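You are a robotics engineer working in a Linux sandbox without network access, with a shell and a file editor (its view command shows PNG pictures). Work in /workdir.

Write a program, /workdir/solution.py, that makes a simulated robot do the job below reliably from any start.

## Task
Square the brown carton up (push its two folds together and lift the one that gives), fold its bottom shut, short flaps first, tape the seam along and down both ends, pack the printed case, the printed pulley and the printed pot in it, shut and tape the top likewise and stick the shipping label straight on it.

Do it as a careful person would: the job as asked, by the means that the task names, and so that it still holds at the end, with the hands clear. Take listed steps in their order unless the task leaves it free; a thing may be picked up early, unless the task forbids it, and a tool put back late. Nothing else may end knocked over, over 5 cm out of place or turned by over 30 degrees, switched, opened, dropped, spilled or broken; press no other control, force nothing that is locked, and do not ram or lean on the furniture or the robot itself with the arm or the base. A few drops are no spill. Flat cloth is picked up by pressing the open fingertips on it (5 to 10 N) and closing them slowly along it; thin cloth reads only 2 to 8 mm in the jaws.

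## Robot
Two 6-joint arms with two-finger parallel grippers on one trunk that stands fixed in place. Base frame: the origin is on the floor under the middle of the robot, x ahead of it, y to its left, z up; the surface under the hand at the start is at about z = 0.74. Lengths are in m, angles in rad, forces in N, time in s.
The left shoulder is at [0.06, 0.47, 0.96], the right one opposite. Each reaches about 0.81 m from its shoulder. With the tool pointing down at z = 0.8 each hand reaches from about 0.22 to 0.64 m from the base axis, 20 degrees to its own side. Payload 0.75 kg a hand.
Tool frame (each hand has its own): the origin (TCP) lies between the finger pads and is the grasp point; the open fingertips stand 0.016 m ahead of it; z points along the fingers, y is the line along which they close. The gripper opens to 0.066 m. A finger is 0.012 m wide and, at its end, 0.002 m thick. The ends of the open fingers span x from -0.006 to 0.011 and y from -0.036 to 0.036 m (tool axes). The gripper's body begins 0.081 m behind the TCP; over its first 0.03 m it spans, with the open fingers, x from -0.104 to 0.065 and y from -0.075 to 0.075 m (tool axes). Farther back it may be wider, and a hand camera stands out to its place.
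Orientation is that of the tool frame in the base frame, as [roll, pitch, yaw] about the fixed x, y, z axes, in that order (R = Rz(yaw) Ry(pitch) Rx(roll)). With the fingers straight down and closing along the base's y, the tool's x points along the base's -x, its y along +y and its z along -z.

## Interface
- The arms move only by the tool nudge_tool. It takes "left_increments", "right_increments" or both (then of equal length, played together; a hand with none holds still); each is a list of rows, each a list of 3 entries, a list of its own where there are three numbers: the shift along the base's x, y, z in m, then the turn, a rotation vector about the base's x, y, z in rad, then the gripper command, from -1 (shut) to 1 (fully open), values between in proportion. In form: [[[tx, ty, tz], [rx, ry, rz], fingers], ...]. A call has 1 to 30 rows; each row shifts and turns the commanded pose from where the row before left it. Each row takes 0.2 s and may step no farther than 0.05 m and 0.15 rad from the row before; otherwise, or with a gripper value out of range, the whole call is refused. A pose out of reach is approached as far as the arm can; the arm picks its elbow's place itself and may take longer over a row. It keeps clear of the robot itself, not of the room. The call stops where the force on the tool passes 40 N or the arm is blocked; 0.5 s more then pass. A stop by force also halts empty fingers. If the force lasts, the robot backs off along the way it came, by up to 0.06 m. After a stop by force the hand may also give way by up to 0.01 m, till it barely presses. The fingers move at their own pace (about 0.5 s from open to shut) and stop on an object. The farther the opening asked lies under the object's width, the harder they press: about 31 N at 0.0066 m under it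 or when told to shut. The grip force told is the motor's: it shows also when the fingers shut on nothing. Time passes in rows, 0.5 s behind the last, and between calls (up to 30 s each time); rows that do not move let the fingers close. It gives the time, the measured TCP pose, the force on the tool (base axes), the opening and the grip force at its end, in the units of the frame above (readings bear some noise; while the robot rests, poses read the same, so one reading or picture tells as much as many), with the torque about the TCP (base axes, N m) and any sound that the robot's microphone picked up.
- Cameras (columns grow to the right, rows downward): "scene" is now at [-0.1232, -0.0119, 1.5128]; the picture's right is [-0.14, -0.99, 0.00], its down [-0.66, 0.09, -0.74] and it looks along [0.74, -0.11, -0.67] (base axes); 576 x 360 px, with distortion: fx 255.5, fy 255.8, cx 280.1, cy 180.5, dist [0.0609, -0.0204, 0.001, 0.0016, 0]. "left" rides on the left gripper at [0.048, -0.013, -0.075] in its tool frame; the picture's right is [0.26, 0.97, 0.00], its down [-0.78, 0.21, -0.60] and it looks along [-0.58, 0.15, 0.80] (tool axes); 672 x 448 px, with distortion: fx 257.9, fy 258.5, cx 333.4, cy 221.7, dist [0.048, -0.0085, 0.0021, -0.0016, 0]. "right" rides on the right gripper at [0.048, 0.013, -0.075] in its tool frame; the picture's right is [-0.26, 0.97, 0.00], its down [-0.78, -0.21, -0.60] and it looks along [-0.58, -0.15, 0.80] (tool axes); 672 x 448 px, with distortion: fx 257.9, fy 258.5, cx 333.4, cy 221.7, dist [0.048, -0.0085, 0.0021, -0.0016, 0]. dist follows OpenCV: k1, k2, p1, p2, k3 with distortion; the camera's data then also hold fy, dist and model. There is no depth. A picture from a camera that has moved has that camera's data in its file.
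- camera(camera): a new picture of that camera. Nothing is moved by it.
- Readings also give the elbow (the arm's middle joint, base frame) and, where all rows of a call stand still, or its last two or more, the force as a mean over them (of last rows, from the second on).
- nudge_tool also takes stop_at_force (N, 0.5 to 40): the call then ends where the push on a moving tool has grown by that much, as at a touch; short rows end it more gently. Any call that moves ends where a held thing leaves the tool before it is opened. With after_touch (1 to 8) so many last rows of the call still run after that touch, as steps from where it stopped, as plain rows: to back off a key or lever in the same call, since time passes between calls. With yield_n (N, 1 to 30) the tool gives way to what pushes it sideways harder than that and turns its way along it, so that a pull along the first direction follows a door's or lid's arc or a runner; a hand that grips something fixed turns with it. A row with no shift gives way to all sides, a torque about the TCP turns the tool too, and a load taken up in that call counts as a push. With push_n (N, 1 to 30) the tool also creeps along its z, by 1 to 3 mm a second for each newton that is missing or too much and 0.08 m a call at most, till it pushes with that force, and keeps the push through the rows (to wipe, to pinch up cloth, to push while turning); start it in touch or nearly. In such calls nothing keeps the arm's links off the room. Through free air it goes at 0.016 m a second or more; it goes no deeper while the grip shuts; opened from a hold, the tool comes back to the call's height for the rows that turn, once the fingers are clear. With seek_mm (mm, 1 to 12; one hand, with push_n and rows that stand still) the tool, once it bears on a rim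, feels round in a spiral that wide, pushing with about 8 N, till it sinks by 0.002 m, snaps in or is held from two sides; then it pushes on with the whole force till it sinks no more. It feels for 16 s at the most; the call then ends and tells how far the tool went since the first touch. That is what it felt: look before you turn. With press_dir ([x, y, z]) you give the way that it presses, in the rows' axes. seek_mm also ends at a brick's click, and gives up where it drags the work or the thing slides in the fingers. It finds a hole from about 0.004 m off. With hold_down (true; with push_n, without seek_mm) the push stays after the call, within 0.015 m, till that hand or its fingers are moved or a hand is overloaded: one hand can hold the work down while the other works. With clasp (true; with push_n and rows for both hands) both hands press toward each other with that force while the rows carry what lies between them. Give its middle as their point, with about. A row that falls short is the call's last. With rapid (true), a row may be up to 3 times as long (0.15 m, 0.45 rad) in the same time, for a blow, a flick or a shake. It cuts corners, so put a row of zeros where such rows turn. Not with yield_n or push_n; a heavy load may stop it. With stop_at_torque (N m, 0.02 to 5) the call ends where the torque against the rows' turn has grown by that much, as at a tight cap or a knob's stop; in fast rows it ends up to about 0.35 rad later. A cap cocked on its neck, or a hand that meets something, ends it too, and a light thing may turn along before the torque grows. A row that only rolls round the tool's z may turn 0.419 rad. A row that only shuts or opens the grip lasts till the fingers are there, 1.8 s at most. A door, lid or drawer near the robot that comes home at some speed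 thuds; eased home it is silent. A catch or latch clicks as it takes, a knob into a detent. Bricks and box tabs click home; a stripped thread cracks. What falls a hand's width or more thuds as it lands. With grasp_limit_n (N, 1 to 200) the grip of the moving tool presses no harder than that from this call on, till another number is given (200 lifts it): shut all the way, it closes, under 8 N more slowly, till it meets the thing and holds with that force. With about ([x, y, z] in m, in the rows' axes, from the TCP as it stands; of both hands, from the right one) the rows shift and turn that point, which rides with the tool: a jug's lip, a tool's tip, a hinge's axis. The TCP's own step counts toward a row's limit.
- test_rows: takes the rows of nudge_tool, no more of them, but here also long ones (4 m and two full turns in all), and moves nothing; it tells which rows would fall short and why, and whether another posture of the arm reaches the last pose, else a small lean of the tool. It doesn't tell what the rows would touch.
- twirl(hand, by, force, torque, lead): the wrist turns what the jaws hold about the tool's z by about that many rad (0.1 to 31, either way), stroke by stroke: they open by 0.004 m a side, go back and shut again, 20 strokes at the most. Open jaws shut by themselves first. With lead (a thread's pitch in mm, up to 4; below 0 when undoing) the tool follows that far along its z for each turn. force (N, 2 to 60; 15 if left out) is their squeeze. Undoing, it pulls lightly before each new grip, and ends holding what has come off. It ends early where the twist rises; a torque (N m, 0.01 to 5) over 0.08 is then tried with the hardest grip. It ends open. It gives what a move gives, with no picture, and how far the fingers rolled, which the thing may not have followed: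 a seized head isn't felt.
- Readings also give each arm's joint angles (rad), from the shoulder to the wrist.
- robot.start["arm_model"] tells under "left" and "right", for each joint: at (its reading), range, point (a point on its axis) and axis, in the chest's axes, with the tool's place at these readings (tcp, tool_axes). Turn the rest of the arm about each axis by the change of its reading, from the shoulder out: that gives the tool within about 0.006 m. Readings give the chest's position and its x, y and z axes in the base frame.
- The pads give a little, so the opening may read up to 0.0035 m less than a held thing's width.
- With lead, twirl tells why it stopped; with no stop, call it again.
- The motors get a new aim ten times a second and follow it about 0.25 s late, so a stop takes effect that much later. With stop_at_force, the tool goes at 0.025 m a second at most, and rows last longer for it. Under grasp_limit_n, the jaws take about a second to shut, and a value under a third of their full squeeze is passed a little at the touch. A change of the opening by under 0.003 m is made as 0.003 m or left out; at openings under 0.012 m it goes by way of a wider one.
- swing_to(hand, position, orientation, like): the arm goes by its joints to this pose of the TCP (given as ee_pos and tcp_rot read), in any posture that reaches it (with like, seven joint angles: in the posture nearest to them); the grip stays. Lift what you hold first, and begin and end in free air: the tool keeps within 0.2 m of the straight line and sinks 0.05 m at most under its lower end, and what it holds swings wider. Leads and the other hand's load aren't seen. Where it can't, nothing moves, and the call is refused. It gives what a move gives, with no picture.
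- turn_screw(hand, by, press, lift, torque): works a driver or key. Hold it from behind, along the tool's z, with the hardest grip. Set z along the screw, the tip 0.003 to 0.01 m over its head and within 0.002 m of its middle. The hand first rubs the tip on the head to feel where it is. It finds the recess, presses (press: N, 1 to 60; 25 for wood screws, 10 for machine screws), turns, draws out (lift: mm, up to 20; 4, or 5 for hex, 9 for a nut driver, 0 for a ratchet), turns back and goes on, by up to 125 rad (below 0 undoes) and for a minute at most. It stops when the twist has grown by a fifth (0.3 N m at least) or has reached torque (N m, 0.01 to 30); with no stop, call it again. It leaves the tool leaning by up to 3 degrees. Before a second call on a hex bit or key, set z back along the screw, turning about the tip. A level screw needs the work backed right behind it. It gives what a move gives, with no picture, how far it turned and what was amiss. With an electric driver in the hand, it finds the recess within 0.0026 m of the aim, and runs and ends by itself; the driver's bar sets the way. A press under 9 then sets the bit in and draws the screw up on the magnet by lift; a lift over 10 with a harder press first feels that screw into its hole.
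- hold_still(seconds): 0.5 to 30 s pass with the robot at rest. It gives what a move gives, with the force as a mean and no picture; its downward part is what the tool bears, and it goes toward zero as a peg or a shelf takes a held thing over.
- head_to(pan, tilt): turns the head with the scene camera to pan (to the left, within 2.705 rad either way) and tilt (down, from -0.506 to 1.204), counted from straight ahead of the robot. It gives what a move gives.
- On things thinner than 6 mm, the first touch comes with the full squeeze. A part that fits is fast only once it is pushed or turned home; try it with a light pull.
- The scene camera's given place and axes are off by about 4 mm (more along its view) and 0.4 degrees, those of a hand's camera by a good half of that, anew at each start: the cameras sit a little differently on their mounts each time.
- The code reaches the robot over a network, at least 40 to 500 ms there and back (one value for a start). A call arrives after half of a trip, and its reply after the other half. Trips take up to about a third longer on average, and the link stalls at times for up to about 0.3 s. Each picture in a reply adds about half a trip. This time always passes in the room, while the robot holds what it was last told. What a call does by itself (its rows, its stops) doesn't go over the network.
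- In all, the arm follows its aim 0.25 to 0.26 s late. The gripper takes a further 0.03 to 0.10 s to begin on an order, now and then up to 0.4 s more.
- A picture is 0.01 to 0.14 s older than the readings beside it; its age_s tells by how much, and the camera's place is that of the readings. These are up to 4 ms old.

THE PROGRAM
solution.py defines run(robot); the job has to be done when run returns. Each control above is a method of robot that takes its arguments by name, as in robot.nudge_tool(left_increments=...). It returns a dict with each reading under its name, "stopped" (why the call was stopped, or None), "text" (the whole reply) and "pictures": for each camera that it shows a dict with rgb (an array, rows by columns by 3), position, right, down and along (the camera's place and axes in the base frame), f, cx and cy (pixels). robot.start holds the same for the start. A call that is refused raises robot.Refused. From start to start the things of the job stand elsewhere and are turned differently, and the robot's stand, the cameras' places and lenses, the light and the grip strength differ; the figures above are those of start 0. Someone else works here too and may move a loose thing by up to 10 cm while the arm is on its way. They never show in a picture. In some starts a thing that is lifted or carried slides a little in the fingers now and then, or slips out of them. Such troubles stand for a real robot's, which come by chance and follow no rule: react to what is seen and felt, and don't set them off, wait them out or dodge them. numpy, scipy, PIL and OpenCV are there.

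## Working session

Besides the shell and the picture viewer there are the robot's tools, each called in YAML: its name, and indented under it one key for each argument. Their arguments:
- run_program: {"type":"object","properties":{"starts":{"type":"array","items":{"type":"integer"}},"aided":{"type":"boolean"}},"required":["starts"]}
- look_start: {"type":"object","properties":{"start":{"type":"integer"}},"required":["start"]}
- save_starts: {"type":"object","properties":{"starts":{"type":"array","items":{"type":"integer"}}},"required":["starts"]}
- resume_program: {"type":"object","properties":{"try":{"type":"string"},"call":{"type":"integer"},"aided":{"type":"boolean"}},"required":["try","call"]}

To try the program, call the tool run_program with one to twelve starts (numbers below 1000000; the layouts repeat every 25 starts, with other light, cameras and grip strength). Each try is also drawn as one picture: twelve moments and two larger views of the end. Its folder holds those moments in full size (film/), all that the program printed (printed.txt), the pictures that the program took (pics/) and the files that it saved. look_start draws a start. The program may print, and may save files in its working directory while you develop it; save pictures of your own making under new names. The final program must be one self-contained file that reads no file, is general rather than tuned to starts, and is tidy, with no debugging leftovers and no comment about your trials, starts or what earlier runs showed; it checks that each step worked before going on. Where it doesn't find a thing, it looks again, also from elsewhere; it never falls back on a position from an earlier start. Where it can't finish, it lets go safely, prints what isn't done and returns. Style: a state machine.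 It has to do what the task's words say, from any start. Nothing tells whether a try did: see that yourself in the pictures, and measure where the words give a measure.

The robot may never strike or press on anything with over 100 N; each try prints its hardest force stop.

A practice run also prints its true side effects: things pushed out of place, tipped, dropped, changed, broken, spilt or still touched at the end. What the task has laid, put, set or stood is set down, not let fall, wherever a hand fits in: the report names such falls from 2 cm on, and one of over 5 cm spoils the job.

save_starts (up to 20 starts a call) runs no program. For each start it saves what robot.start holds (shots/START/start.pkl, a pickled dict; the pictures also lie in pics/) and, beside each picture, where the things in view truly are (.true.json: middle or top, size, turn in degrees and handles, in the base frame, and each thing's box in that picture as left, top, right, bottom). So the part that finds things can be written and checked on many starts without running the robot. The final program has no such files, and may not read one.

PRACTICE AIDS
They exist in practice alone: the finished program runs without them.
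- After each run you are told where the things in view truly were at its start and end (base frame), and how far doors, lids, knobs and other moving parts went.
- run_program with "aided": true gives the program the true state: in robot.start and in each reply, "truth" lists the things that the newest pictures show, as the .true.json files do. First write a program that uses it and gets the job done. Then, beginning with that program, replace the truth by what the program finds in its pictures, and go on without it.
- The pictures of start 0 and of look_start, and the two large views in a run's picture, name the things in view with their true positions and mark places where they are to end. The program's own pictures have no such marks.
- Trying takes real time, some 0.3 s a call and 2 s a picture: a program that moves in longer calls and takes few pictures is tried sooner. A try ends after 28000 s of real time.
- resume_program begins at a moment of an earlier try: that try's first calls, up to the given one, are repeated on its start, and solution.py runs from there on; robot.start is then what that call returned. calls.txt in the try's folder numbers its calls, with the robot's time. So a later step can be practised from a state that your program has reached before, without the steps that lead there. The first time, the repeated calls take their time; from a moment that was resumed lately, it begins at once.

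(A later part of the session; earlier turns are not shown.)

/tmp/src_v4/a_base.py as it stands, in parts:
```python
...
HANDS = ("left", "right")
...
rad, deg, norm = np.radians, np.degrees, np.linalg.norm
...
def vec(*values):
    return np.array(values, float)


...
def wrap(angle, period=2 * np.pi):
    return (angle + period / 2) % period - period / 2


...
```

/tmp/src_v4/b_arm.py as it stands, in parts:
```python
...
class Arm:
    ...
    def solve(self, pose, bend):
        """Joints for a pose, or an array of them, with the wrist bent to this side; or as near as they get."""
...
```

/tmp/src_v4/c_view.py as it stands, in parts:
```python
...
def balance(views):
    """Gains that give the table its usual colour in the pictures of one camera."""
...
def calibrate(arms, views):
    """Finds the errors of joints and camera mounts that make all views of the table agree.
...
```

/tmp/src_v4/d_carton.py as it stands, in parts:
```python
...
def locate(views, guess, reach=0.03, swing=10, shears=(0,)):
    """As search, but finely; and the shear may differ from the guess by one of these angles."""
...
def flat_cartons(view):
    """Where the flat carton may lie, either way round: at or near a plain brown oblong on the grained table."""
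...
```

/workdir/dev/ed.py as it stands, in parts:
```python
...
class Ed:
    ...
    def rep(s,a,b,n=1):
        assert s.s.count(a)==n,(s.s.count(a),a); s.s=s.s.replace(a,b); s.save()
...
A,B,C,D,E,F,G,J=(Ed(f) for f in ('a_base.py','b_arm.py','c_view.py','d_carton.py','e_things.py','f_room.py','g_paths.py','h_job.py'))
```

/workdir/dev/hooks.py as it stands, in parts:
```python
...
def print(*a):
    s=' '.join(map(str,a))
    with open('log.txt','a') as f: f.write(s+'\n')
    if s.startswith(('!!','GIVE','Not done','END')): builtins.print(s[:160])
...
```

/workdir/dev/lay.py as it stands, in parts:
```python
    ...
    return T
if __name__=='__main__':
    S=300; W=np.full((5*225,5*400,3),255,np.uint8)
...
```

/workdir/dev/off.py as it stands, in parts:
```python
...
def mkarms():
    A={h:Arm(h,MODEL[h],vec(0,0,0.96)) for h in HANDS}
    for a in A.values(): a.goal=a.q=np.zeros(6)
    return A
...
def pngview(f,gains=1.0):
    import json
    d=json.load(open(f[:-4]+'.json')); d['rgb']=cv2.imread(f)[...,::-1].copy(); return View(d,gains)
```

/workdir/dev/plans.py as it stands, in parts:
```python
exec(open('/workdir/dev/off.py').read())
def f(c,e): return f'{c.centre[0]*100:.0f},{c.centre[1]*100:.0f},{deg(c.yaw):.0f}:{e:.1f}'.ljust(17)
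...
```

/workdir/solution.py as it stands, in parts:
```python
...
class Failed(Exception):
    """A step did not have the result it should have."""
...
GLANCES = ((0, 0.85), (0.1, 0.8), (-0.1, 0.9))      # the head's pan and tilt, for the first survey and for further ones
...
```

```bash
cd /workdir && grep -n "def \|^class \|^GLANCES" solution.py | sed -n 1,260p | awk -F: '{printf "%s:%s; ", $1, $2}' | sed 's/    def //g; s/def //g; s/([^;]*//g' | fold -w 220; echo; cat dev/off.py; cat dev/ed.py; cat dev/final.py
```

```text
20:class Failed; 26:vec; 30:unit; 34:heading; 38:bearing; 42:wrap; 46:spin; 50:turn; 54:rotvec; 58:axes; 65:tilted; 71:tip_at; 76:shifted; 80:between; 84:about_y; 89:about_z; 96:class Arm; 106:__init__; 128:chain; 141:po
se; 144:solve; 160:resting; 165:follow; 171:margin; 178:margins; 184:lose_track; 188:camera; 194:command; 204:densify; 212:class Body; 215:__init__; 226:take; 234:where; 237:goal; 240:lag; 245:width; 248:force; 251:play;
 286:resume; 302:move; 322:grip; 325:press; 328:settle; 344:touch; 358:swing; 370:posture; 379:route; 395:go; 410:regain; 417:rest; 422:picture; 435:class View; 438:__init__; 452:develop; 464:project; 468:rays; 472:on_pl
ane; 476:sample; 482:grid; 488:balance; 498:grain_marks; 509:shared_marks; 528:calibrate; 547:errors; 570:class Carton; 580:__init__; 600:but; 604:folded; 610:panels; 628:edges; 643:outline; 651:hides; 664:support; 683:s
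earch; 695:strongest; 699:locate; 708:likeness; 718:flat_cartons; 750:coloured; 758:patches; 776:find_part; 788:find_gun; 802:find_handle; 814:find_fallen_gun; 826:whiteness; 832:best_oblong; 850:find_feeder; 852:fit; 86
1:find_label; 863:fit; 871:table_limits; 881:tint; 887:uncovered; 893:amber; 898:tape_on; 904:find_seam; 919:find_roller; 940:corners; 953:class Room; 956:__init__; 961:put; 964:beside; 971:covers; 975:clearance; 986:gri
pper_points; 992:side; 996:from_shoulder; 1000:looking; 1006:surveying; 1011:drag_paths; 1022:opened; 1028:fold_poses; 1045:stand_frames; 1055:stand_path; 1066:short_flap_paths; 1084:squared; 1089:over_lid; 1098:long_fla
p_paths; 1111:class Hold; 1117:__init__; 1123:pose; 1134:gun_path; 1153:lowering_path; 1160:hoisting_path; 1166:righting_path; 1177:swung; 1188:clasping; 1202:turning_frames; 1211:turning_paths; 1220:holding; 1225:pickin
g_path; 1230:hooking_path; 1249:packing_path; 1260:wrist_room; 1265:towing_paths; 1275:beside_path; 1281:pinching; 1296:label_place; 1300:peeling_path; 1305:laying_path; 1313:smoothing_path; 1320:dabbing_path; 1335:shape
; 1339:opening; 1349:closing; 1359:clasp; 1364:packing; 1368:labelling; 1372:dabbing; 1383:GLANCES = ; 1386:class Job; 1387:__init__; 1407:survey; 1437:note_things; 1457:see_part; 1468:reach; 1476:choose_place; 1504:drag
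_way; 1519:plan_opening; 1524:plan_closing; 1527:plan_packing; 1533:pick_way; 1548:plan_labelling; 1550:    ease; 1554:    worth; 1564:see_carton; 1577:check_carton; 1583:drag; 1597:place_flat; 1604:is_at; 1607:open_up; 
1613:    poses; 1616:    height; 1667:stand_up; 1688:place_open; 1715:fold_short; 1737:fold_long; 1761:take_gun; 1790:roll; 1806:tape_wall; 1823:tape_lid; 1840:sight_roller; 1848:aim_gun; 1865:tape_first_half; 1880:tape_
second_half; 1904:put_gun; 1919:right_gun; 1943:check_tape; 1968:span; 1973:turn_over; 2003:seek_part; 2006:pick_part; 2039:draw_part; 2054:put_part; 2069:check_part; 2090:easiest; 2093:place_shut; 2101:take_label; 2133:
lay_label; 2164:smooth_label; 2174:dab_label; 2192:check_label; 2199:back_off; 2212:recover; 2238:take_stock; 2259:let_go; 2267:give_up; 2280:run; 
import glob,pickle,sys,time,os
for f in sorted(glob.glob('/workdir/src/*.py')): exec(compile(open(f).read(),f,'exec'))
np.set_printoptions(precision=2,suppress=True,linewidth=200)
def mm(v): return (1e3*np.asarray(v)).round(1)
MODEL=pickle.load(open('/workdir/shots/0/start.pkl','rb'))['arm_model']
def mkarms():
    A={h:Arm(h,MODEL[h],vec(0,0,0.96)) for h in HANDS}
    for a in A.values(): a.goal=a.q=np.zeros(6)
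    return A
def loadview(f,arms=None):
    d=pickle.load(open(f,'rb')); v=View(d['pic'],d.get('gains',1.0)); v.T=d['T']; v.truth={t['name'].replace('brown carton ',''):t for t in d['truth'] or []}; v.file=f; v.reply=d['r']
    h={'l':'left','r':'right','s':'scene'}[f[-5]]
    if h!='scene':
        a=(arms or mkarms())[h]; v.joints=np.array(d['r'][h+'_joint angles'])[Arm.JOINTS]*a.signs
    if 'pose' in d: v.p,v.R=d['pose']
    return h,v
def hsv(v): return cv2.cvtColor(v.rgb,cv2.COLOR_RGB2HSV)
def true_carton(T,seen=None):
    """centre, R, shear"""
    S={k:v for k,v in T.items() if seen is None or k in seen}
    th=S['left wall']['now'] if 'left wall' in S else 180-S['back wall']['now'] if 'back wall' in S else S['right wall']['now'] if 'right wall' in S else 90
    e=vec(np.cos(rad(th)),0,np.sin(rad(th))); P=[];Q=[];D=[];E=[]; f=-0.075*e
    M={'front':(f,0.0505,-X),'back':(f+0.15*e,0.0505,X),'left':(f+0.075*e-0.11*X,0.0465,e),'right':(f+0.075*e+0.11*X,0.0465,-e)}
    for s_,(p,hv,ax) in M.items():
        for n,sg in (('bottom',-1),('top',1)):
            t=S.get(f'{s_} {n} flap')
            if t: P.append(p+sg*hv*Y); Q.append(t['pivot']); D.append(-sg*ax); E.append(t['axis'])
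    if len(P)<2: return None
    for n in ('left wall','back wall'):
        if n in S: D.append(-Y); E.append(S[n]['axis'])
    P,Q,D,E=map(np.array,(P,Q,D,E))
    R=Rotation.align_vectors(np.vstack([Q-Q.mean(0),0.05*E]),np.vstack([P-P.mean(0),0.05*D]))[0].as_matrix()
    return Q.mean(0)-R@P.mean(0),R,th
def overlay(v,c,scale=3,box=None,im=None):
    pts,_=c.edges(0.006); pts=pts[~c.hides(pts,v.p)]
    if im is None: im=cv2.resize(v.rgb,None,fx=scale,fy=scale,interpolation=cv2.INTER_CUBIC)
    for p in (v.project(pts)+0.5)*scale-0.5: cv2.circle(im,(int(round(p[0])),int(round(p[1]))),1,(0,255,255),-1)
    return im if box is None else im[box[1]*scale:box[3]*scale,box[0]*scale:box[2]*scale]
class FakeRobot:
    start=pickle.load(open('/workdir/shots/0/start.pkl','rb'))
def layout_job(k):
    L=pickle.load(open('/workdir/dev/L.pkl','rb'))[k]; T=L['T']; j=Job(FakeRobot()); c,R,th=true_carton(T)
    j.carton=Carton(c,bearing(R[:,0]),0,2); j.room.front,back=L['lim']; j.room.put("leaflet", vec(back + 0.1, 0, 0), 0, (0.2, 1.2), 1.0)
    g=L['gun'] or (vec(0.42,-0.34,0.769),0.0)
    if 'red tape gun' in T: g=vec(*T['red tape gun']['centre']),rad(T['red tape gun']['yaw'])
    t=T['shipping label']; G=globals(); old=G['find_gun'],G['find_part'],G['find_feeder']
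    G['find_gun']=lambda v:g; G['find_part']=lambda v,n,f=0.749:(vec(*T['printed '+n]['centre'][:2],f),rad(T['printed '+n]['yaw'])); G['find_feeder']=lambda v:(vec(*t['centre']),rad(t['yaw']+90),1)
    j.note_things(None); G['find_gun'],G['find_part'],G['find_feeder']=old
    for h in HANDS: j.body.arms[h].goal=j.body.arms[h].resting()
    return j
def undump(o):
    if isinstance(o,tuple) and len(o)==3 and isinstance(o[0],str) and o[0]=='obj':
        x=object.__new__(globals()[o[1]]); x.__dict__.update(undump(o[2])); return x
    if isinstance(o,dict): return {k:undump(v) for k,v in o.items()}
    if isinstance(o,(list,tuple)): return type(o)(undump(v) for v in o)
    return o
def ckjob(run,n):
    state,n,T,d=pickle.load(open(f'/workdir/runs/{run}/ck_{n}.pkl','rb')); j=undump(d); j.T=T; return j
def true_gun(G):
    c=vec(*G['centre']); d=vec(*G['handles'][0])-c
    R1=Rotation.align_vectors([unit(d),0.01*unit(np.cross(d,Z+0.1*X))],[unit([-0.094,-0.016,0]),0.01*Y])[0].as_matrix()
    C=Rotation.from_rotvec(np.outer(rad(np.arange(-180,180,0.5)),unit(d))).as_matrix()@R1
    e=np.abs(deg(np.arccos(np.clip(C[:,2,2],-1,1)))-G['tilt'])+np.abs(deg(wrap(np.arctan2(C[:,1,0],C[:,0,0])-rad(G['yaw']))))*np.hypot(C[:,0,0],C[:,1,0])*2
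    return c,C[e.argmin()],e.min()
def pngview(f,gains=1.0):
    import json
    d=json.load(open(f[:-4]+'.json')); d['rgb']=cv2.imread(f)[...,::-1].copy(); return View(d,gains)
import re
class Ed:
    def __init__(s,f): s.f='/workdir/src/'+f; s.s=open(s.f).read()
    def rep(s,a,b,n=1):
        assert s.s.count(a)==n,(s.s.count(a),a); s.s=s.s.replace(a,b); s.save()
    def method(s,name,new):
        m=re.search(r'    def %s\(self.*?(?=\n    def |\n\n\n|\Z)'%name,s.s,re.S); assert m,name
        s.s=s.s[:m.start()]+new.rstrip('\n')+('\n' if m.group().endswith('\n') else '')+s.s[m.end():]; s.save()
    def func(s,name,new):
        m=re.search(r'^def %s\(.*?(?=\n\n\n|\Z)'%name,s.s,re.S|re.M); assert m,name
        s.s=s.s[:m.start()]+new.rstrip('\n')+('\n' if m.end()==len(s.s) else '')+s.s[m.end():]; s.save()
    def save(s): open(s.f,'w').write(s.s)
A,B,C,D,E,F,G,J=(Ed(f) for f in ('a_base.py','b_arm.py','c_view.py','d_carton.py','e_things.py','f_room.py','g_paths.py','h_job.py'))
import glob,re
s=''.join(open(f).read() for f in sorted(glob.glob('/workdir/src/*.py')))
s=s.replace('''
    def note(self, *what):
        pass
''','')
out=[l for l in s.split('\n') if not re.match(r'\s*(self\.note|feel|gshow2?|cshow)\(',l)]
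open('/workdir/solution.py','w').write('\n'.join(out))
```

```bash
cd /workdir && n=$(grep -n "def survey" solution.py | cut -d: -f1); sed -n "$((n-45)),$((n+75))p" solution.py; grep -n -A4 "^GLANCES" solution.py; n=$(grep -n "def flat_cartons" solution.py | cut -d: -f1); sed -n "$((n-60)),$((n+50))p" solution.py
```

```text
bash: 1006
1407: arithmetic syntax error in expression (error token is "1407")
```

```bash
cd /workdir && sed -n '435,487p;664,748p;1000,1010p;1383,1456p;2212,2291p' solution.py; ls runs/155_start269/pics | head -30
```

```text
class View:
    """An undistorted picture and the pose of its camera."""

    def __init__(self, picture, gains=1.0):
        self.p = np.array(picture["position"], float)
        self.R = Rotation.from_matrix(
            np.column_stack([picture["right"], picture["down"], picture["along"]])).as_matrix()
        self.given = self.p, self.R
        self.focal = vec(picture["f"], picture.get("fy", picture["f"]))
        self.centre = vec(picture["cx"], picture["cy"])
        K = np.eye(3)
        K[:2, :2], K[:2, 2] = np.diag(self.focal), self.centre
        self.raw = cv2.undistort(np.ascontiguousarray(picture["rgb"]), K,
                                 np.array(picture.get("dist", np.zeros(5)), float))
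        self.joints = None
        self.develop(gains)

    def develop(self, gains):
        """Takes out the camera's brightness and colour cast, and finds the edges."""
        self.rgb = np.clip(self.raw * gains, 0, 255).astype(np.uint8)
        self.hsv = cv2.cvtColor(self.rgb, cv2.COLOR_RGB2HSV)
        smooth = cv2.GaussianBlur(self.rgb.astype(np.float32), (0, 0), 0.8) + 8
        # the robot is dark and grey, and so is whatever the picture does not cover
        self.dark = (smooth[..., 0] < 1.3 * smooth[..., 2]) & (smooth.max(2) < 95)
        shade = np.log(smooth @ vec(0.25, 0.35, 0.4).astype(np.float32))
        self.slope = np.dstack([cv2.Sobel(shade, cv2.CV_32F, *order) / 4 for order in ((1, 0), (0, 1))]
                               + [np.ones_like(shade)])
        self.slope[ndimage.binary_dilation(self.dark, iterations=2, border_value=1)] = 0

    def project(self, points):
        local = (points - self.p) @ self.R
        return local[..., :2] / np.maximum(local[..., 2:], 1e-3) * self.focal + self.centre

    def rays(self, pixels):
        flat = (np.asarray(pixels, float) - self.centre) / self.focal
        return np.concatenate([flat, np.ones(flat.shape[:-1] + (1,))], -1) @ self.R.T

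    def on_plane(self, pixels, point, normal=Z):
        rays = self.rays(pixels)
        return self.p + rays * ((point - self.p) @ normal / (rays @ normal))[..., None]

    def sample(self, points, image=None):
        """The picture's values at a 2-d array of points; zero outside it."""
        pixels = self.project(points).astype(np.float32)
        return cv2.remap(self.rgb if image is None else image, pixels, None, cv2.INTER_LINEAR)


def grid(origin, first, second, sizes, step):
    """Points on a plane; the array's rows run along the first axis."""
    a, b = (np.arange(-size / 2, size / 2, step) for size in sizes)
    return origin + a[:, None, None] * first + b[None, :, None] * second


def support(views, carton, shifts=np.zeros((1, 3)), spacing=0.012):
    """How strongly the pictures show the carton's edges, for each shift of the carton."""
    points, directions = carton.edges(spacing)
    total, count = 0.0, 0.0
    for view in views:
        seen = ~carton.hides(points, view.p) & ((points - view.p) @ view.R[:, 2] > 0.05)
        if not seen.any():
            continue
        along = view.project(points[seen] + 0.001 * directions[seen]) - view.project(points[seen])
        along /= norm(along, axis=1, keepdims=True) + 1e-9
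        slope = view.sample(points[seen] + shifts[:, None], view.slope)
        across = np.abs(slope[..., 0] * along[:, 1] - slope[..., 1] * along[:, 0])
        askew = np.abs(slope[..., 0] * along[:, 0] + slope[..., 1] * along[:, 1])
        clear = np.maximum(across - askew, 0)
        total += (clear / (clear + 0.08) + 0.2 * (1 - slope[..., 2])).sum(1)
        count += seen.sum()
    return total / max(count, 1)


def search(views, guess, reach, swing, step=0.003, spacing=0.012):
    """The carton near a guess, within so many metres and degrees; and its support."""
    shifts = grid(np.zeros(3), X, Y, np.broadcast_to(2 * np.array(reach) + 1e-6, 2), step).reshape(-1, 3)
    best = (-1, guess)
    for angle in np.arange(-rad(swing), rad(swing) + 1e-6, step / 0.13):
        carton = guess.but(yaw=guess.yaw + angle)
        scores = support(views, carton, shifts, spacing)
        if scores.max() > best[0]:
            best = scores.max(), carton.but(place=carton.centre + shifts[scores.argmax()])
    return best[::-1]


def strongest(found):
    return max(found, key=lambda pair: pair[1])


def locate(views, guess, reach=0.03, swing=10, shears=(0,)):
    """As search, but finely; and the shear may differ from the guess by one of these angles."""
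    if reach > 0.05:
        guess, reach, swing = search(views, guess, reach, swing, 0.006, 0.02)[0], 0.015, 6
    rough = strongest(search(views, guess.but(shear=guess.shear + s), reach, swing) for s in shears)[0]
    return strongest(search(views, rough.but(shear=rough.shear + s), 0.003, 1.5, 0.001)
                     for s in ((-3, -1.5, 0, 1.5, 3) if len(shears) > 1 else (0,)))


def likeness(old, new, carton):
    """How alike two pictures from one place are along the carton's edges, where the robot does not hide them."""
    points = carton.edges(0.004)[0]
    points = points[~carton.hides(points, old.p)] + grid(np.zeros(3), X, Y, (0.009, 0.009), 0.003).reshape(-1, 1, 3)
    a, b = (view.sample(points, view.slope).reshape(-1, 3) for view in (old, new))
    seen = np.minimum(a[:, 2], b[:, 2]) > 0.99
    a, b = (slope[seen, :2] / (norm(slope[seen, :2], axis=1, keepdims=True) + 0.08) for slope in (a, b))
    return (a * b).sum() / (norm(a) * norm(b) + 1e-9)


def flat_cartons(view):
    """Where the flat carton may lie, either way round: at or near a plain brown oblong on the grained table."""
    step = 0.005
    points = grid(vec(0.48, 0, TABLE + 0.01), X, Y, (0.8, 1.1), step)
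    shade = np.log(view.sample(points).astype(np.float32) + 8)
    grain = np.abs(cv2.Laplacian(shade[..., 2], cv2.CV_32F))
    brown = (shade[..., 0] - shade[..., 2] > 0.3) & (shade[..., 0] > np.log(80))
    tint = shade[..., 0] - 2 * shade[..., 2]
    likely = brown * (np.clip(1 - grain / 0.06, 0, 1) + np.clip((tint - np.median(tint[brown])) / 0.2, -1, 1))
    cells, best = grid(np.zeros(3), X, Y, (0.505, 0.505), step) + step / 2, (-np.inf,)
    for yaw in np.arange(0, np.pi, rad(3)):
        outside = (np.abs(cells @ about_z(yaw)) - (0.185, 0.126, 1)).max(2)
        scores = cv2.filter2D(likely, -1, 1.0 * (outside < 0) - 0.7 * (np.abs(outside - 0.015) < 0.015),
                              borderType=cv2.BORDER_CONSTANT)
        if scores.max() > best[0]:
            best = scores.max(), points.reshape(-1, 3)[scores.argmax()], yaw
    return [locate([view], Carton(best[1], yaw, 0, 2), reach, swing)
            for yaw in (best[2] - np.pi, best[2]) for reach, swing in ((0.03, 8), (0.22, 25))]


# ---------------------------------------------------------------- the other things

# Hue, its spread, and the least saturation.
HUES = {"gun": (0, 7, 125), "pulley": (68, 20, 80), "case": (107, 10, 110), "pot": (131, 12, 90)}
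PART_SIZES = {"case": (0.081, 0.053, 0.028), "pulley": (0.052, 0.052, 0.03), "pot": (0.054, 0.054, 0.04)}
PART_GIRTH = {"case": (0.001, 0.027), "pulley": (0.001, 0.019), "pot": (0.012, 0.036)}    # heights of full width
PART_FOOT = TABLE + 0.009
LABEL_SIZE, FEEDER_TOP = (0.114, 0.076), TABLE + 0.075
# The tape gun's axes: x toward its nose, z along its roll.
HUB, HANDLE, ROLLER = vec(0.035, 0.008, 0), vec(-0.094, -0.016, 0), vec(0.141, -0.05, 0)

def looking(place, target, roll):
    """Tool pose that puts the hand's camera at a place, with a point in the free part of its picture."""
    R = axes(target - place, -heading(roll)) @ about_y(rad(16))
    return place - R @ vec(0.048, 0, -0.075), R


def surveying(hand, place, target, roll):
    mirror = vec(1, side(hand), 1)
    return looking(mirror * place, mirror * (*target, TABLE), roll * side(hand))


GLANCES = ((0, 0.85), (0.1, 0.8), (-0.1, 0.9))      # the head's pan and tilt, for the first survey and for further ones


class Job:
    def __init__(self, robot):
        self.body = Body(robot)
        self.room = Room()
        self.carton = self.last_look = None
        self.surveys = 0
        self.rightings = 0              # how often a fallen tape gun may still be turned over
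        self.parts = {}
        self.gun = self.gun_home = self.hold = self.label = None
        self.slide = self.peeling = None        # the ways chosen to open the carton and to take the label
        self.roll_side = 1              # which end of its roll the right wrist is near when it takes the gun
        self.lack, self.steer = np.zeros(3), 0.0    # what the roller lacks of its aim, and its turn off the track
        self.along = self.laid = 0.0    # how far along the track the roller has gone, and the tape is laid
        self.taped = 0                  # how many of the carton's ends are taped shut
        self.retaped = False            # whether the tape on its upper end had to be laid again
        self.creased = False            # whether the short flaps of its open end are known to stay down
        self.labelled = False           # whether the label has been laid on the lid
        self.bound_for = None           # where the carton was last to go
        self.carries = None             # the name of the part in the left hand
        self.unpacked, self.slot_side = list(SLOTS), 1

    def survey(self):
        """Looks over the table with all cameras, and makes them agree on its grain and on the flat carton."""
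        body = self.body
        for h in HANDS:
            body.swing(h, body.arms[h].resting())
        pan, tilt = GLANCES[self.surveys % len(GLANCES)]
        self.surveys += 1
        body.take(body.robot.head_to(pan=pan, tilt=tilt))
        views = []
        for stops in zip(SURVEY, SURVEY[4:] + SURVEY[:4]):
            body.go(**{h: surveying(h, *stop) for h, stop in zip(HANDS, stops)})
            views += [(h, body.picture(h)) for h in HANDS]
        body.rest()
        scene = body.picture("scene")
        for camera in HANDS + ("scene",):
            body.gains[camera] = balance([view for h, view in views + [("scene", scene)] if h == camera])
        calibrate(body.arms, views)
        found = [(rough, strength, *locate([view for _, view in views], rough, 0.021, 3))
                 for rough, strength in flat_cartons(scene)]
        rough, _, carton, strength = max(found, key=lambda f: f[1] + f[3])
        if strength < 0.24:
            raise Failed("the flat carton is not to be seen")
        R = about_z(carton.yaw - rough.yaw)
        body.head = scene.p, scene.R = carton.centre + R @ (scene.p - rough.centre), R @ scene.R
        self.room.front, back = table_limits(scene)
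        self.room.put("leaflet", vec(back + 0.1, 0, 0), 0, (0.2, 1.2), 1.0)
        self.carton, self.last_look = carton, scene
        self.note_things(scene)
        return "place_flat"

    def note_things(self, scene):
        """Notes where the things stand that the hands and the carton must keep clear of."""
        room = self.room
        self.gun = find_gun(scene) or self.gun
        if self.gun:
            middle, yaw = self.gun
            room.put("gun handle", middle + about_z(yaw) @ HANDLE, yaw, (0.125, 0.03), TABLE + 0.045)
            room.put("gun roll", middle + about_z(yaw) @ HUB, yaw, (0.1, 0.1), TABLE + 0.058)
            room.put("gun roller", middle + about_z(yaw) @ ROLLER, yaw, (0.04, 0.04), TABLE + 0.058)
        middle, yaw, score = find_feeder(scene)
        if score > 0.75:
            self.label = middle, yaw
            room.put("feeder", middle + 0.026 * heading(yaw), yaw, (0.12, 0.12), FEEDER_TOP)
            room.put("label", middle, yaw, LABEL_SIZE, FEEDER_TOP)
        row = [found[0] for found in (find_part(scene, name) for name in PART_SIZES) if found]
        if len(row) == 3 and "board" not in room.boxes:
            room.put("board", np.mean(row, 0), bearing(row[0] - row[2]), (0.3, 0.13), PART_FOOT)
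        for name in self.unpacked:
            self.see_part(scene, name)

    def recover(self):
        """After a step has gone wrong: sees to what the hands still hold, or gets them clear."""
        body = self.body
        if self.hold and body.width("right") > 0.015:
            p, R = body.goal("right")
            roller = p + R @ self.hold.roller
            roller[2] = max(roller[2] + 0.005, self.carton.lid[2] + 0.04)
            lifted = [tip_at(roller, turn(self.carton.n, a) @ R, self.hold.roller) for a in (0, 0.25, 0.5)]
            body.move(right=self.easiest("right", lifted, -0.25), push=dict(right=0 * Z), step=0.012)
            return "put_gun"
        if self.carries == "label":
            self.back_off("right")
            self.back_off("left")
            return "lay_label"
        if self.carries and body.width("left") > 0.6 * GRASPED[self.carries][0]:
            self.back_off("left")
            return "put_part"
        if self.hold:
            self.rightings = 5
        self.hold = self.carries = None
        body.arms["right"].load = 0.0, TIP
        body.grip(**{h: max(body.arms[h].grip, min(1, body.width(h) / 0.033 - 0.5)) for h in HANDS})
        for h in HANDS:
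            self.back_off(h)
        return "take_stock"

    def take_stock(self):
        """Looks at how things stand, and tells the step to go on from."""
        now, scene = self.carton, self.body.picture("scene")
        self.note_things(scene)
        if self.rightings and not find_gun(scene) and find_fallen_gun(scene):
            return "right_gun"
        if not now.up:
            guesses = [now.but(shear=shear) for shear in (2, 12, 25, 45, 65, 85)]
        elif self.taped > (now.up > 0):
            guesses = [now]
        elif self.creased:
            guesses = [now.folded(90, angle) for angle in (0, 25, 50, 75, 90)]
        else:
            guesses = [now.folded(angle, 0) for angle in ((10, 35, 60, 90) if now.upper_flaps[0] else (0,))]
        carton = self.see_carton(*guesses, *filter(None, [self.bound_for]), shears=(-6, 0, 6))
        if not carton.up:
            return "stand_up" if carton.shear > 68 else "place_flat"
        if self.taped > (carton.up > 0):
            return "dab_label" if self.labelled else "place_shut" if carton.up > 0 else "turn_over"
        return {0: "place_open", 90: "check_tape"}.get(carton.upper_flaps[1], "fold_long")

    def let_go(self, hand):
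        """Lowers what a hand holds till it bears on something, and opens the fingers."""
        body = self.body
        if (self.hold and hand == "right") or (self.carries in SLOTS and hand == "left"):
                body.touch(hand, step=0.005, most=0.4)
        body.grip(**{hand: 1})

    def give_up(self):
        """Sets down what the hands hold, gets them clear, and tells what is left to do."""
        steps = [self.put_gun] * bool(self.hold) + [
            functools.partial(step, hand) for step in (self.let_go, self.back_off) for hand in HANDS]
        for step in steps:
                step()
        left = (["square the carton up"] * (not (self.carton and self.carton.up))
                + ["shut and tape the bottom"] * (self.taped < 1) + ["pack the " + name for name in self.unpacked]
                + ["shut and tape the top"] * (self.taped < 2) + ["stick the label on"])
        print("Not done: " + ", ".join(left) + ".")


def run(robot):
    """Each state is a method of the job, and gives the name of the next one."""
    job, state, visits = Job(robot), "survey", collections.Counter()
    while state:
        visits[state] += 1
        if visits[state] > 16:
            return job.give_up()
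        try:
            state = getattr(job, state)()
        except Exception as trouble:
            print("%s: %s" % (state, trouble))
            state = "recover" if job.carton else "survey"
000_left.json
000_left.png
000_right.json
000_right.png
000_scene.json
000_scene.png
006_left.json
006_left.png
007_right.json
007_right.png
009_left.json
009_left.png
010_right.json
010_right.png
013_left.json
013_left.png
014_right.json
014_right.png
017_left.json
017_left.png
018_right.json
018_right.png
020_left.json
020_left.png
021_right.json
021_right.png
024_left.json
024_left.png
025_right.json
025_right.png
```

```bash
cd /workdir && sed -n '96,202p;422,432p;488,497p;528,566p' solution.py; ls runs/155_start269/pics | grep scene.png | head -6; ls runs/155_start269/pics | grep png | head -34 | tr '\n' ' '; cat runs/155_start269/pics/006_left.json; head -c 700 runs/155_start269/calls.txt; grep -n "class Job" -A3 src/h_job.py | head; diff -r src /tmp/src_v4 && echo srcsame
```

```text
class Arm:
    """Kinematics of one arm, and the allowance that its soft, sticky joints need.

    Joint angles are counted about +z, +y, +y, +z, +y, +z of the upright arm.
    """
    JOINTS = [0, 1, 3, 4, 5, 6]
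    FRICTION = vec(0.0033, 0.017, 0.008, 0.0038, 0.0055, 0.004)     # rad that a joint trails
    SAG = vec(0, 0.045, 0.015, 0.05, 0.02, 0)                       # rad for each metre of lever
    GIVE = vec(0.008, 0.004, 0.0045, 0.024, 0.014, 0.06)            # rad for each N m

    def __init__(self, name, model, chest):
        self.name = name
        mirror = np.sign(model["axis"][0][2])
        self.signs = vec(mirror, 1, 1, mirror, 1, mirror)
        self.limits = np.sort(np.array(model["range"])[self.JOINTS] * self.signs[:, None])
        points = np.array(model["point"])[self.JOINTS] + chest
        self.shoulder = points[1]
        upper = points[2] - points[1]
        self.upper = norm(upper)
        self.crook = np.arctan2(norm(upper[:2]), upper[2]) - model["at"][1]
        self.fore = norm(points[4] - points[2])
        self.hand = norm(np.array(model["tcp"]) + chest - points[4])
        self.goal = self.q = self.sent = None       # wanted joints, reached joints, commanded pose
        self.way = np.zeros(6)                      # last direction of each joint
        self.trim = np.zeros(6)
        self.offset = np.zeros(6)                   # true joints less read joints
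        self.mount = np.zeros(6)                    # shift and turn of the hand's camera
        self.load = 0.0, TIP                        # weight carried, and its place in the tool's axes
        self.push, self.point = np.zeros(3), TIP    # force to bring to bear, and where
        self.grip = 1.0
        self.astray = False                         # whether a stop has left the commanded pose in doubt

    def chain(self, q):
        """Tool pose, and the 6 x 6 Jacobian about the TCP."""
        base = about_z(q[0])
        elbow = self.shoulder + base @ about_y(q[1] + self.crook)[:, 2] * self.upper
        fore = base @ about_y(q[1] + q[2])
        wrist = elbow + fore[:, 2] * self.fore
        rolled = fore @ about_z(q[3])
        R = rolled @ about_y(q[4]) @ about_z(q[5])
        p = wrist + R[:, 2] * self.hand
        lines = np.array([Z, base[:, 1], base[:, 1], fore[:, 2], rolled[:, 1], R[:, 2]])
        points = np.array([self.shoulder, self.shoulder, elbow, wrist, wrist, wrist])
        return (p, R), np.vstack([np.cross(lines, p - points).T, lines.T])

    def pose(self, q=None):
        return self.chain(self.goal if q is None else q)[0]

    def solve(self, pose, bend):
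        """Joints for a pose, or an array of them, with the wrist bent to this side; or as near as they get."""
        p, R = pose
        x, y, z = np.moveaxis(p - R[..., 2] * self.hand - self.shoulder, -1, 0)
        cos = (x * x + y * y + z * z - self.upper ** 2 - self.fore ** 2) / (2 * self.upper * self.fore)
        cos = np.clip(cos, -1, 0.96)
        elbow, pan = np.arccos(cos), np.arctan2(y, x)
        lift = np.arctan2(np.hypot(x, y), z) - np.arctan2(self.fore * np.sin(elbow), self.upper + self.fore * cos)
        c0, s0, c, s = (f(a)[..., None] for a in (pan, lift + elbow) for f in (np.cos, np.sin))
        ahead, aside = c0 * R[..., 0, :] + s0 * R[..., 1, :], c0 * R[..., 1, :] - s0 * R[..., 0, :]
        under, along = c * ahead - s * R[..., 2, :], s * ahead + c * R[..., 2, :]
        return np.stack([pan, lift - self.crook, elbow + self.crook,
                         np.arctan2(bend * aside[..., 2], bend * under[..., 2]),
                         bend * np.arccos(np.clip(along[..., 2], -1, 1)),
                         np.arctan2(bend * along[..., 1], -bend * along[..., 0])], -1)

    def resting(self, bend=1):
        """Joints that hold the hand high up and out of the head's view."""
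        q = self.solve((vec(0.33, 0.45 * np.sign(self.shoulder[1]), 1.16), tilted(X, 25)), 1)
        return q if bend > 0 else q + (0, 0.3, 0.6, 0, -1.85, 0)

    def follow(self, poses):
        """Joints along a dense path that begins where the arm is, and their margin."""
        poses = tuple(map(np.array, zip(*poses)))
        path = np.unwrap(np.vstack([self.goal, self.solve(poses, np.sign(self.goal[4]))]), axis=0)[1:]
        return path, self.margin(path, poses)

    def margin(self, path, poses):
        """Least distance of joints from their limits and from a straight wrist (rad), and from full stretch (dm)."""
        p, R = poses
        spare = self.upper + self.fore - 0.007 - norm(p - R[..., 2] * self.hand - self.shoulder, axis=-1)
        return np.minimum(np.minimum(path - self.limits[:, 0], self.limits[:, 1] - path).min(-1),
                          np.minimum(10 * spare, np.abs(path[..., 4]) - 0.1)).min(0)

    def margins(self, poses, shifts=np.zeros((1, 3))):
        """The margins along a path for the two bends of the wrist, for each shift of the path."""
        p, R = map(np.array, zip(*densify(poses, 0.05, 0.2)))
        poses = p[:, None] + shifts, R[:, None]
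        return np.array([self.margin(np.unwrap(self.solve(poses, bend), axis=0), poses) for bend in (1, -1)])

    def lose_track(self):
        """The robot has put the commanded pose about where the arm is."""
        self.sent, self.way, self.astray = self.pose(self.q - self.offset), np.zeros(6), True

    def camera(self, view, offset, mount):
        """Where the hand's camera was for a picture, given the errors of the joints and its mount."""
        (p0, R0), (p, R) = self.pose(view.joints), self.pose(view.joints + offset)
        return (p + R @ (R0.T @ (view.given[0] - p0) + mount[:3]),
                R @ spin(mount[3:]) @ R0.T @ view.given[1])

    def command(self, q, last):
        """The pose to command so that the arm, coming from `last`, gets to q."""
        self.way = np.clip(self.way + (q - last) / 0.003, -1, 1)
        (_, R), J = self.chain(q)
        torque = sum(np.r_[force, np.cross(R @ point, force)] @ J
                     for force, point in ((self.load[0] * Z, self.load[1]), (self.push, self.point)))
        q = q + self.FRICTION * self.way + self.SAG * J[2] + self.GIVE * torque + self.trim
        return self.pose(np.clip(q - self.offset, self.limits[:, 0] + 0.005, self.limits[:, 1] - 0.005))

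    def picture(self, camera):
        view = View(self.robot.camera(camera=camera)["pictures"][camera], self.gains.get(camera, 1.0))
        if camera in HANDS:
            arm = self.arms[camera]
            view.joints = arm.q - arm.offset
            view.p, view.R = arm.camera(view, arm.offset, arm.mount)
        elif self.head is not None:
            view.p, view.R = self.head
        return view


def balance(views):
    """Gains that give the table its usual colour in the pictures of one camera."""
    points = grid(vec(0.48, 0, TABLE), X, Y, (0.36, 0.9), 0.01)
    rgb = np.vstack([view.sample(points, view.raw).reshape(-1, 3) for view in views]).astype(float)
    gains = vec(200, 168, 126) / np.percentile(rgb[(rgb[:, 0] > 1.15 * rgb[:, 2]) & (rgb[:, 0] > 70)], 70, axis=0)
    for view in views:
        view.develop(gains)
    return gains


def calibrate(arms, views):
    """Finds the errors of joints and camera mounts that make all views of the table agree.

    views is a list of (hand, View).
    """
    marks = [grain_marks(view) for _, view in views]
    index, rays = [], []
    for i, j in itertools.combinations(range(len(views)), 2):
        shared = shared_marks(marks[i], marks[j])
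        if shared:
            index += [(i, j)] * len(shared[0])
            rays.append(np.stack([(points - views[k][1].p) @ views[k][1].R
                                  for k, points in zip((i, j), shared)], 1))
    if not rays:
        return
    index, rays = np.array(index), np.vstack(rays)
    spread = np.tile([0.005, 0.003, 0.003] + [0.04] * 3 + [0.0025] * 3 + [0.005] * 3, 2)
    heights = np.array([view.p[2] for _, view in views])[index].sum(1) - 2 * TABLE

    def errors(x):
        x = dict(zip(HANDS, (x * spread).reshape(2, 12)))
        p, R = map(np.array, zip(*(arms[h].camera(view, x[h][:6], x[h][6:]) for h, view in views)))
        p, d = p[index], np.einsum("nkij,nkj->nki", R[index], rays)
        hits = p[..., :2] + d[..., :2] * (TABLE - p[..., 2:]) / d[..., 2:]
        return (hits[:, 0] - hits[:, 1]) * (heights / (p[..., 2].sum(1) - 2 * TABLE))[:, None]

    x = np.zeros(24)
    for tolerance in (0.03, 0.01, 0.004, 0.002, 0.002, 0.002):
        e = errors(x)
        J = np.array([(errors(x + 1e-4 * dx) - e).ravel() / 1e-4 for dx in np.eye(24)])
        weight = np.repeat(1 / (1 + (norm(e, axis=1) / tolerance) ** 2), 2) / 0.004 ** 2
        x -= np.linalg.solve((J * weight) @ J.T + np.eye(24), (J * weight) @ e.ravel() + x)
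    for h, found in zip(HANDS, (x * spread).reshape(2, 12)):
        arm = arms[h]
        arm.goal, arm.q = arm.goal + found[:6] - arm.offset, arm.q + found[:6] - arm.offset
        arm.offset, arm.mount = found[:6], found[6:]
    for h, view in views:
        view.p, view.R = arms[h].camera(view, arms[h].offset, arms[h].mount)

000_scene.png
034_scene.png
069_scene.png
104_scene.png
111_scene.png
117_scene.png
000_left.png 000_right.png 000_scene.png 006_left.png 007_right.png 009_left.png 010_right.png 013_left.png 014_right.png 017_left.png 018_right.png 020_left.png 021_right.png 024_left.png 025_right.png 027_left.png 028_right.png 031_left.png 032_right.png 034_scene.png 041_left.png 042_right.png 044_left.png 045_right.png 048_left.png 049_right.png 052_left.png 053_right.png 055_left.png 056_right.png 059_left.png 060_right.png 062_left.png 063_right.png {"position": [0.2998, 0.3672, 1.0791], "right": [-0.256, 0.9642, -0.0697], "down": [0.7445, 0.2426, 0.6221], "along": [0.6166, 0.1073, -0.7799], "f": 257.9, "cx": 333.4, "cy": 221.7, "fy": 258.5, "dist": [0.048, -0.0085, 0.0021, -0.0016, 0], "model": "radial", "age_s": 0.037}1 1.4 s swing_to
2 3.5 s swing_to
3 4.8 s head_to
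4 8.0 s nudge_tool
5 8.2 s camera
6 8.5 s camera
7 10.9 s nudge_tool
8 11.2 s camera
9 11.5 s camera
10 15.3 s nudge_tool
11 15.6 s camera
12 16.0 s camera
13 21.0 s nudge_tool
14 21.2 s camera
15 21.5 s camera
16 24.8 s nudge_tool
17 25.0 s camera
18 25.3 s camera
19 27.7 s nudge_tool
20 27.9 s camera
21 28.2 s camera
22 32.0 s nudge_tool
23 32.3 s camera
24 32.6 s camera
25 37.6 s nudge_tool
26 37.8 s camera
27 38.2 s camera
28 41.3 s nudge_tool
29 41.5 s camera
30 54.2 s swing_to
31 55.1 s swing_to
32 56.4 s head_to
33 59.5 s nudge_tool
34 59.7 s camera
35 60.0 s camera
36 62.4 s nudge_tool
37 62.8 s camera
38 63.1 s camera
39 66.9 s nudge13:class Job:
14-    def __init__(self, robot):
15-        self.body = Body(robot)
16-        self.room = Room()
srcsame
```

```bash
cd /workdir && cat > dev/resurvey.py <<'EOF'
exec(open('/workdir/dev/off.py').read())
def replay(run,k=0):
    fs=sorted(glob.glob(f'/workdir/runs/{run}/pics/*.png'))[3:]
    fs=fs[17*k:17*k+17]; arms=mkarms(); views=[]
    for f in fs[:16]:
        h='left' if 'left' in f[-10:] else 'right'; s=1 if h=='left' else -1
        v=pngview(f); Rc=np.column_stack([[0.26*s,0.97,0],[-0.78,0.21*s,-0.6],[-0.58,0.15*s,0.8]]); Rc=Rotation.from_matrix(Rc).as_matrix()
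        R=v.R@Rc.T; p=v.p-R@vec(0.048,-0.013*s,-0.075); a=arms[h]
        qs=[a.solve((p,R),b) for b in (1,-1)]
        v.joints=max(qs,key=lambda q:np.minimum(q-a.limits[:,0],a.limits[:,1]-q).min()); views.append((h,v))
    scene=pngview(fs[16])
    for c in HANDS+('scene',): balance([v for h,v in views+[('scene',scene)] if h==c])
    calibrate(arms,views)
    return [v for _,v in views],scene
def sh(c): return '(%.3f %.3f %4.0f)'%(*c.centre[:2],deg(c.yaw))
if __name__=='__main__':
    run,k=sys.argv[1],int(sys.argv[2]); views,scene=replay(run,k); out=[]
    for rough,s in flat_cartons(scene):
        c,st=locate(views,rough,0.021,3); t=time.time(); w,sw=locate(views,rough,0.075,8); r2,s2=locate([scene],w,0.018,3)
        out.append(f'{run} {k} scene {sh(rough)} {s:.2f} near {sh(c)} {st:.2f} wide {sh(w)} {sw:.2f} back {sh(r2)} {s2:.2f} {time.time()-t:.1f}s')
    print('\n'.join(out))
EOF
export OMP_NUM_THREADS=1; nproc; for k in 0 1 2; do python3 dev/resurvey.py 155_start269 $k > /tmp/rs_$k.txt 2>&1 & done; wait; cat /tmp/rs_{0,1,2}.txt
```

```text
1
155_start269 0 scene (0.362 0.028  -91) 0.46 near (0.380 0.029  -92) 0.23 wide (0.413 0.029  -93) 0.35 back (0.411 0.028  -93) 0.46 1.1s
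155_start269 0 scene (0.358 0.028  -91) 0.46 near (0.341 0.032  -93) 0.23 wide (0.413 0.029  -93) 0.35 back (0.412 0.028  -93) 0.46 1.3s
155_start269 0 scene (0.362 0.028   89) 0.39 near (0.338 0.032   87) 0.21 wide (0.414 0.029   88) 0.25 back (0.405 0.027   88) 0.35 1.3s
155_start269 0 scene (0.361 -0.123   88) 0.45 near (0.379 -0.119   86) 0.23 wide (0.404 -0.120   87) 0.28 back (0.407 -0.125   87) 0.38 1.0s
155_start269 1 scene (0.364 0.027  -91) 0.45 near (0.379 0.029  -92) 0.23 wide (0.413 0.029  -93) 0.35 back (0.418 0.024  -94) 0.43 1.7s
155_start269 1 scene (0.364 0.027  -91) 0.45 near (0.379 0.029  -92) 0.23 wide (0.413 0.030  -93) 0.35 back (0.417 0.023  -94) 0.43 1.5s
155_start269 1 scene (0.364 0.027   89) 0.39 near (0.340 0.029   89) 0.21 wide (0.417 0.030   87) 0.25 back (0.416 0.023   87) 0.34 1.4s
155_start269 1 scene (0.361 -0.125   88) 0.46 near (0.378 -0.119   86) 0.23 wide (0.404 -0.120   87) 0.28 back (0.407 -0.126   87) 0.38 0.9s
155_start269 2 scene (0.411 0.026  -92) 0.47 near (0.412 0.029  -93) 0.35 wide (0.412 0.029  -93) 0.35 back (0.411 0.026  -93) 0.47 1.2s
155_start269 2 scene (0.361 0.029  -92) 0.46 near (0.340 0.034  -94) 0.23 wide (0.412 0.029  -93) 0.35 back (0.411 0.026  -92) 0.47 1.6s
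155_start269 2 scene (0.362 0.029   89) 0.40 near (0.338 0.031   87) 0.22 wide (0.417 0.031   87) 0.25 back (0.404 0.026   88) 0.35 1.4s
155_start269 2 scene (0.360 -0.125   88) 0.46 near (0.377 -0.120   86) 0.23 wide (0.404 -0.121   87) 0.28 back (0.406 -0.125   87) 0.38 1.5s
```

```bash
cd /workdir && cat > dev/resurvey2.py <<'EOF'
exec(open('/workdir/dev/resurvey.py').read().split("if __name__")[0])
for run in sys.argv[1:]:
    try:
        views,scene=replay(run,0); g=flat_cartons(scene)
        g2=g+[locate([scene],locate(views,r,0.075,8)[0],0.015,3) for r,_ in g]
        f=[(r,s,*locate(views,r,0.021,3)) for r,s in g2]
        a=max(f[:4],key=lambda f:f[1]+f[3]); b=max(f,key=lambda f:f[1]+f[3])
        others=[x[1]+x[3] for x in f if norm(x[2].centre-b[2].centre)>0.015 or abs(wrap(x[2].yaw-b[2].yaw))>0.1]
        print(run,'old',sh(a[2]),'%.2f %.2f'%(a[1],a[3]),'new',sh(b[2]),'%.2f %.2f'%(b[1],b[3]),'move %.1f %.1f'%(1e3*norm(a[2].centre-b[2].centre),1e3*norm(a[0].centre-b[0].centre)),'lead %.2f'%(b[1]+b[3]-max(others+[0])),flush=True)
    except Exception as e: print(run,'ERR',e,flush=True)
EOF
export OMP_NUM_THREADS=1; time timeout 560 python3 dev/resurvey2.py $(ls runs | grep -E "^15[45]_")
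```

```text
154_start250 old (0.429 -0.128  -86) 0.47 0.34 new (0.429 -0.128  -86) 0.47 0.34 move 0.0 0.0 lead 0.14
154_start251 old (0.452 -0.089  -88) 0.47 0.33 new (0.452 -0.089  -88) 0.47 0.33 move 0.0 0.0 lead 0.16
154_start252 old (0.467 -0.053 -108) 0.45 0.34 new (0.467 -0.053 -108) 0.45 0.34 move 0.0 1.0 lead 0.10
154_start253 old (0.451 -0.067 -107) 0.43 0.32 new (0.451 -0.067 -107) 0.43 0.32 move 0.0 0.0 lead 0.17
154_start254 old (0.413 -0.140 -106) 0.49 0.32 new (0.413 -0.140 -106) 0.49 0.32 move 0.0 0.0 lead 0.13
154_start255 old (0.346 0.001 -113) 0.42 0.33 new (0.346 0.001 -113) 0.42 0.33 move 0.0 0.0 lead 0.16
154_start256 old (0.446 -0.008    6) 0.42 0.32 new (0.446 -0.008    6) 0.42 0.32 move 0.0 0.0 lead 0.20
154_start257 old (0.455 -0.168  -97) 0.49 0.33 new (0.455 -0.168  -97) 0.49 0.33 move 0.0 0.0 lead 0.16
154_start258 old (0.449 -0.108  -90) 0.47 0.33 new (0.449 -0.108  -90) 0.47 0.33 move 0.0 0.0 lead 0.13
154_start259 old (0.399 -0.176  -89) 0.53 0.31 new (0.399 -0.176  -89) 0.53 0.31 move 0.0 0.0 lead 0.18
154_start260 old (0.481 -0.119  -98) 0.49 0.32 new (0.481 -0.119  -98) 0.49 0.32 move 0.0 0.0 lead 0.15
154_start261 old (0.384 -0.121  -82) 0.44 0.31 new (0.384 -0.121  -82) 0.44 0.31 move 0.0 0.0 lead 0.11
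155_start262 old (0.441 -0.160 -116) 0.45 0.34 new (0.441 -0.160 -115) 0.45 0.34 move 0.0 0.0 lead 0.12
155_start263 old (0.442 -0.115  -91) 0.52 0.32 new (0.442 -0.115  -91) 0.52 0.32 move 0.0 0.0 lead 0.15
155_start264 old (0.484 -0.052 -100) 0.48 0.25 new (0.484 -0.052 -100) 0.48 0.25 move 0.0 0.0 lead 0.16
155_start265 old (0.499 -0.097  -90) 0.54 0.31 new (0.499 -0.097  -90) 0.54 0.31 move 0.0 1.0 lead 0.21
155_start266 old (0.359 -0.151 -108) 0.39 0.29 new (0.359 -0.151 -108) 0.39 0.29 move 0.0 0.0 lead 0.12
155_start267 old (0.491 -0.047  -90) 0.50 0.36 new (0.491 -0.047  -90) 0.50 0.36 move 0.0 0.0 lead 0.21
155_start268 old (0.464 -0.039  -98) 0.46 0.37 new (0.464 -0.039  -98) 0.46 0.37 move 0.0 0.0 lead 0.13
155_start269 old (0.341 0.032  -93) 0.46 0.23 new (0.413 0.029  -93) 0.46 0.34 move 72.1 54.0 lead 0.11
155_start270 old (0.418 -0.086 -108) 0.51 0.34 new (0.417 -0.086 -109) 0.51 0.34 move 1.0 0.0 lead 0.15
155_start271 old (0.429 -0.099  -93) 0.48 0.35 new (0.429 -0.099  -93) 0.48 0.35 move 0.0 0.0 lead 0.11
155_start280 old (0.347 -0.000 -113) 0.43 0.32 new (0.347 -0.000 -113) 0.43 0.32 move 0.0 0.0 lead 0.17
155_start286 old (0.383 -0.119  -82) 0.44 0.32 new (0.383 -0.119  -82) 0.44 0.32 move 0.0 0.0 lead 0.15
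real	5m37.513s
user	5m37.147s
sys	0m18.253s
```

```bash
cd /workdir && python3 - <<'EOF'
exec(open('/workdir/dev/ed.py').read())
J.rep('''        found = [(rough, strength, *locate([view for _, view in views], rough, 0.021, 3))
                 for rough, strength in flat_cartons(scene)]
''','''        # From afar a crease can pass for an edge, so the hands' pictures are also searched well beside each guess.
        close, guesses = [view for _, view in views], flat_cartons(scene)
        guesses += [locate([scene], locate(close, rough, 0.075, 8)[0], 0.015, 3) for rough, _ in guesses]
        found = [(rough, strength, *locate(close, rough, 0.021, 3)) for rough, strength in guesses]
''')
J.rep('''        if strength < 0.24:
            raise Failed("the flat carton is not to be seen")''','''        if strength < (0.24 if self.surveys < len(GLANCES) else 0.21):
            raise Failed("the flat carton is not to be seen")''')
EOF
python3 dev/final.py && python3 -m py_compile solution.py && diff dev/final_v4.py solution.py; cp solution.py dev/final_v5.py; cp -r src /tmp/src_v5
```

```text
1424,1425c1424,1427
<         found = [(rough, strength, *locate([view for _, view in views], rough, 0.021, 3))
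<                  for rough, strength in flat_cartons(scene)]
---
>         # From afar a crease can pass for an edge, so the hands' pictures are also searched well beside each guess.
>         close, guesses = [view for _, view in views], flat_cartons(scene)
>         guesses += [locate([scene], locate(close, rough, 0.075, 8)[0], 0.015, 3) for rough, _ in guesses]
>         found = [(rough, strength, *locate(close, rough, 0.021, 3)) for rough, strength in guesses]
1427c1429
<         if strength < 0.24:
---
>         if strength < (0.24 if self.surveys < len(GLANCES) else 0.21):
```

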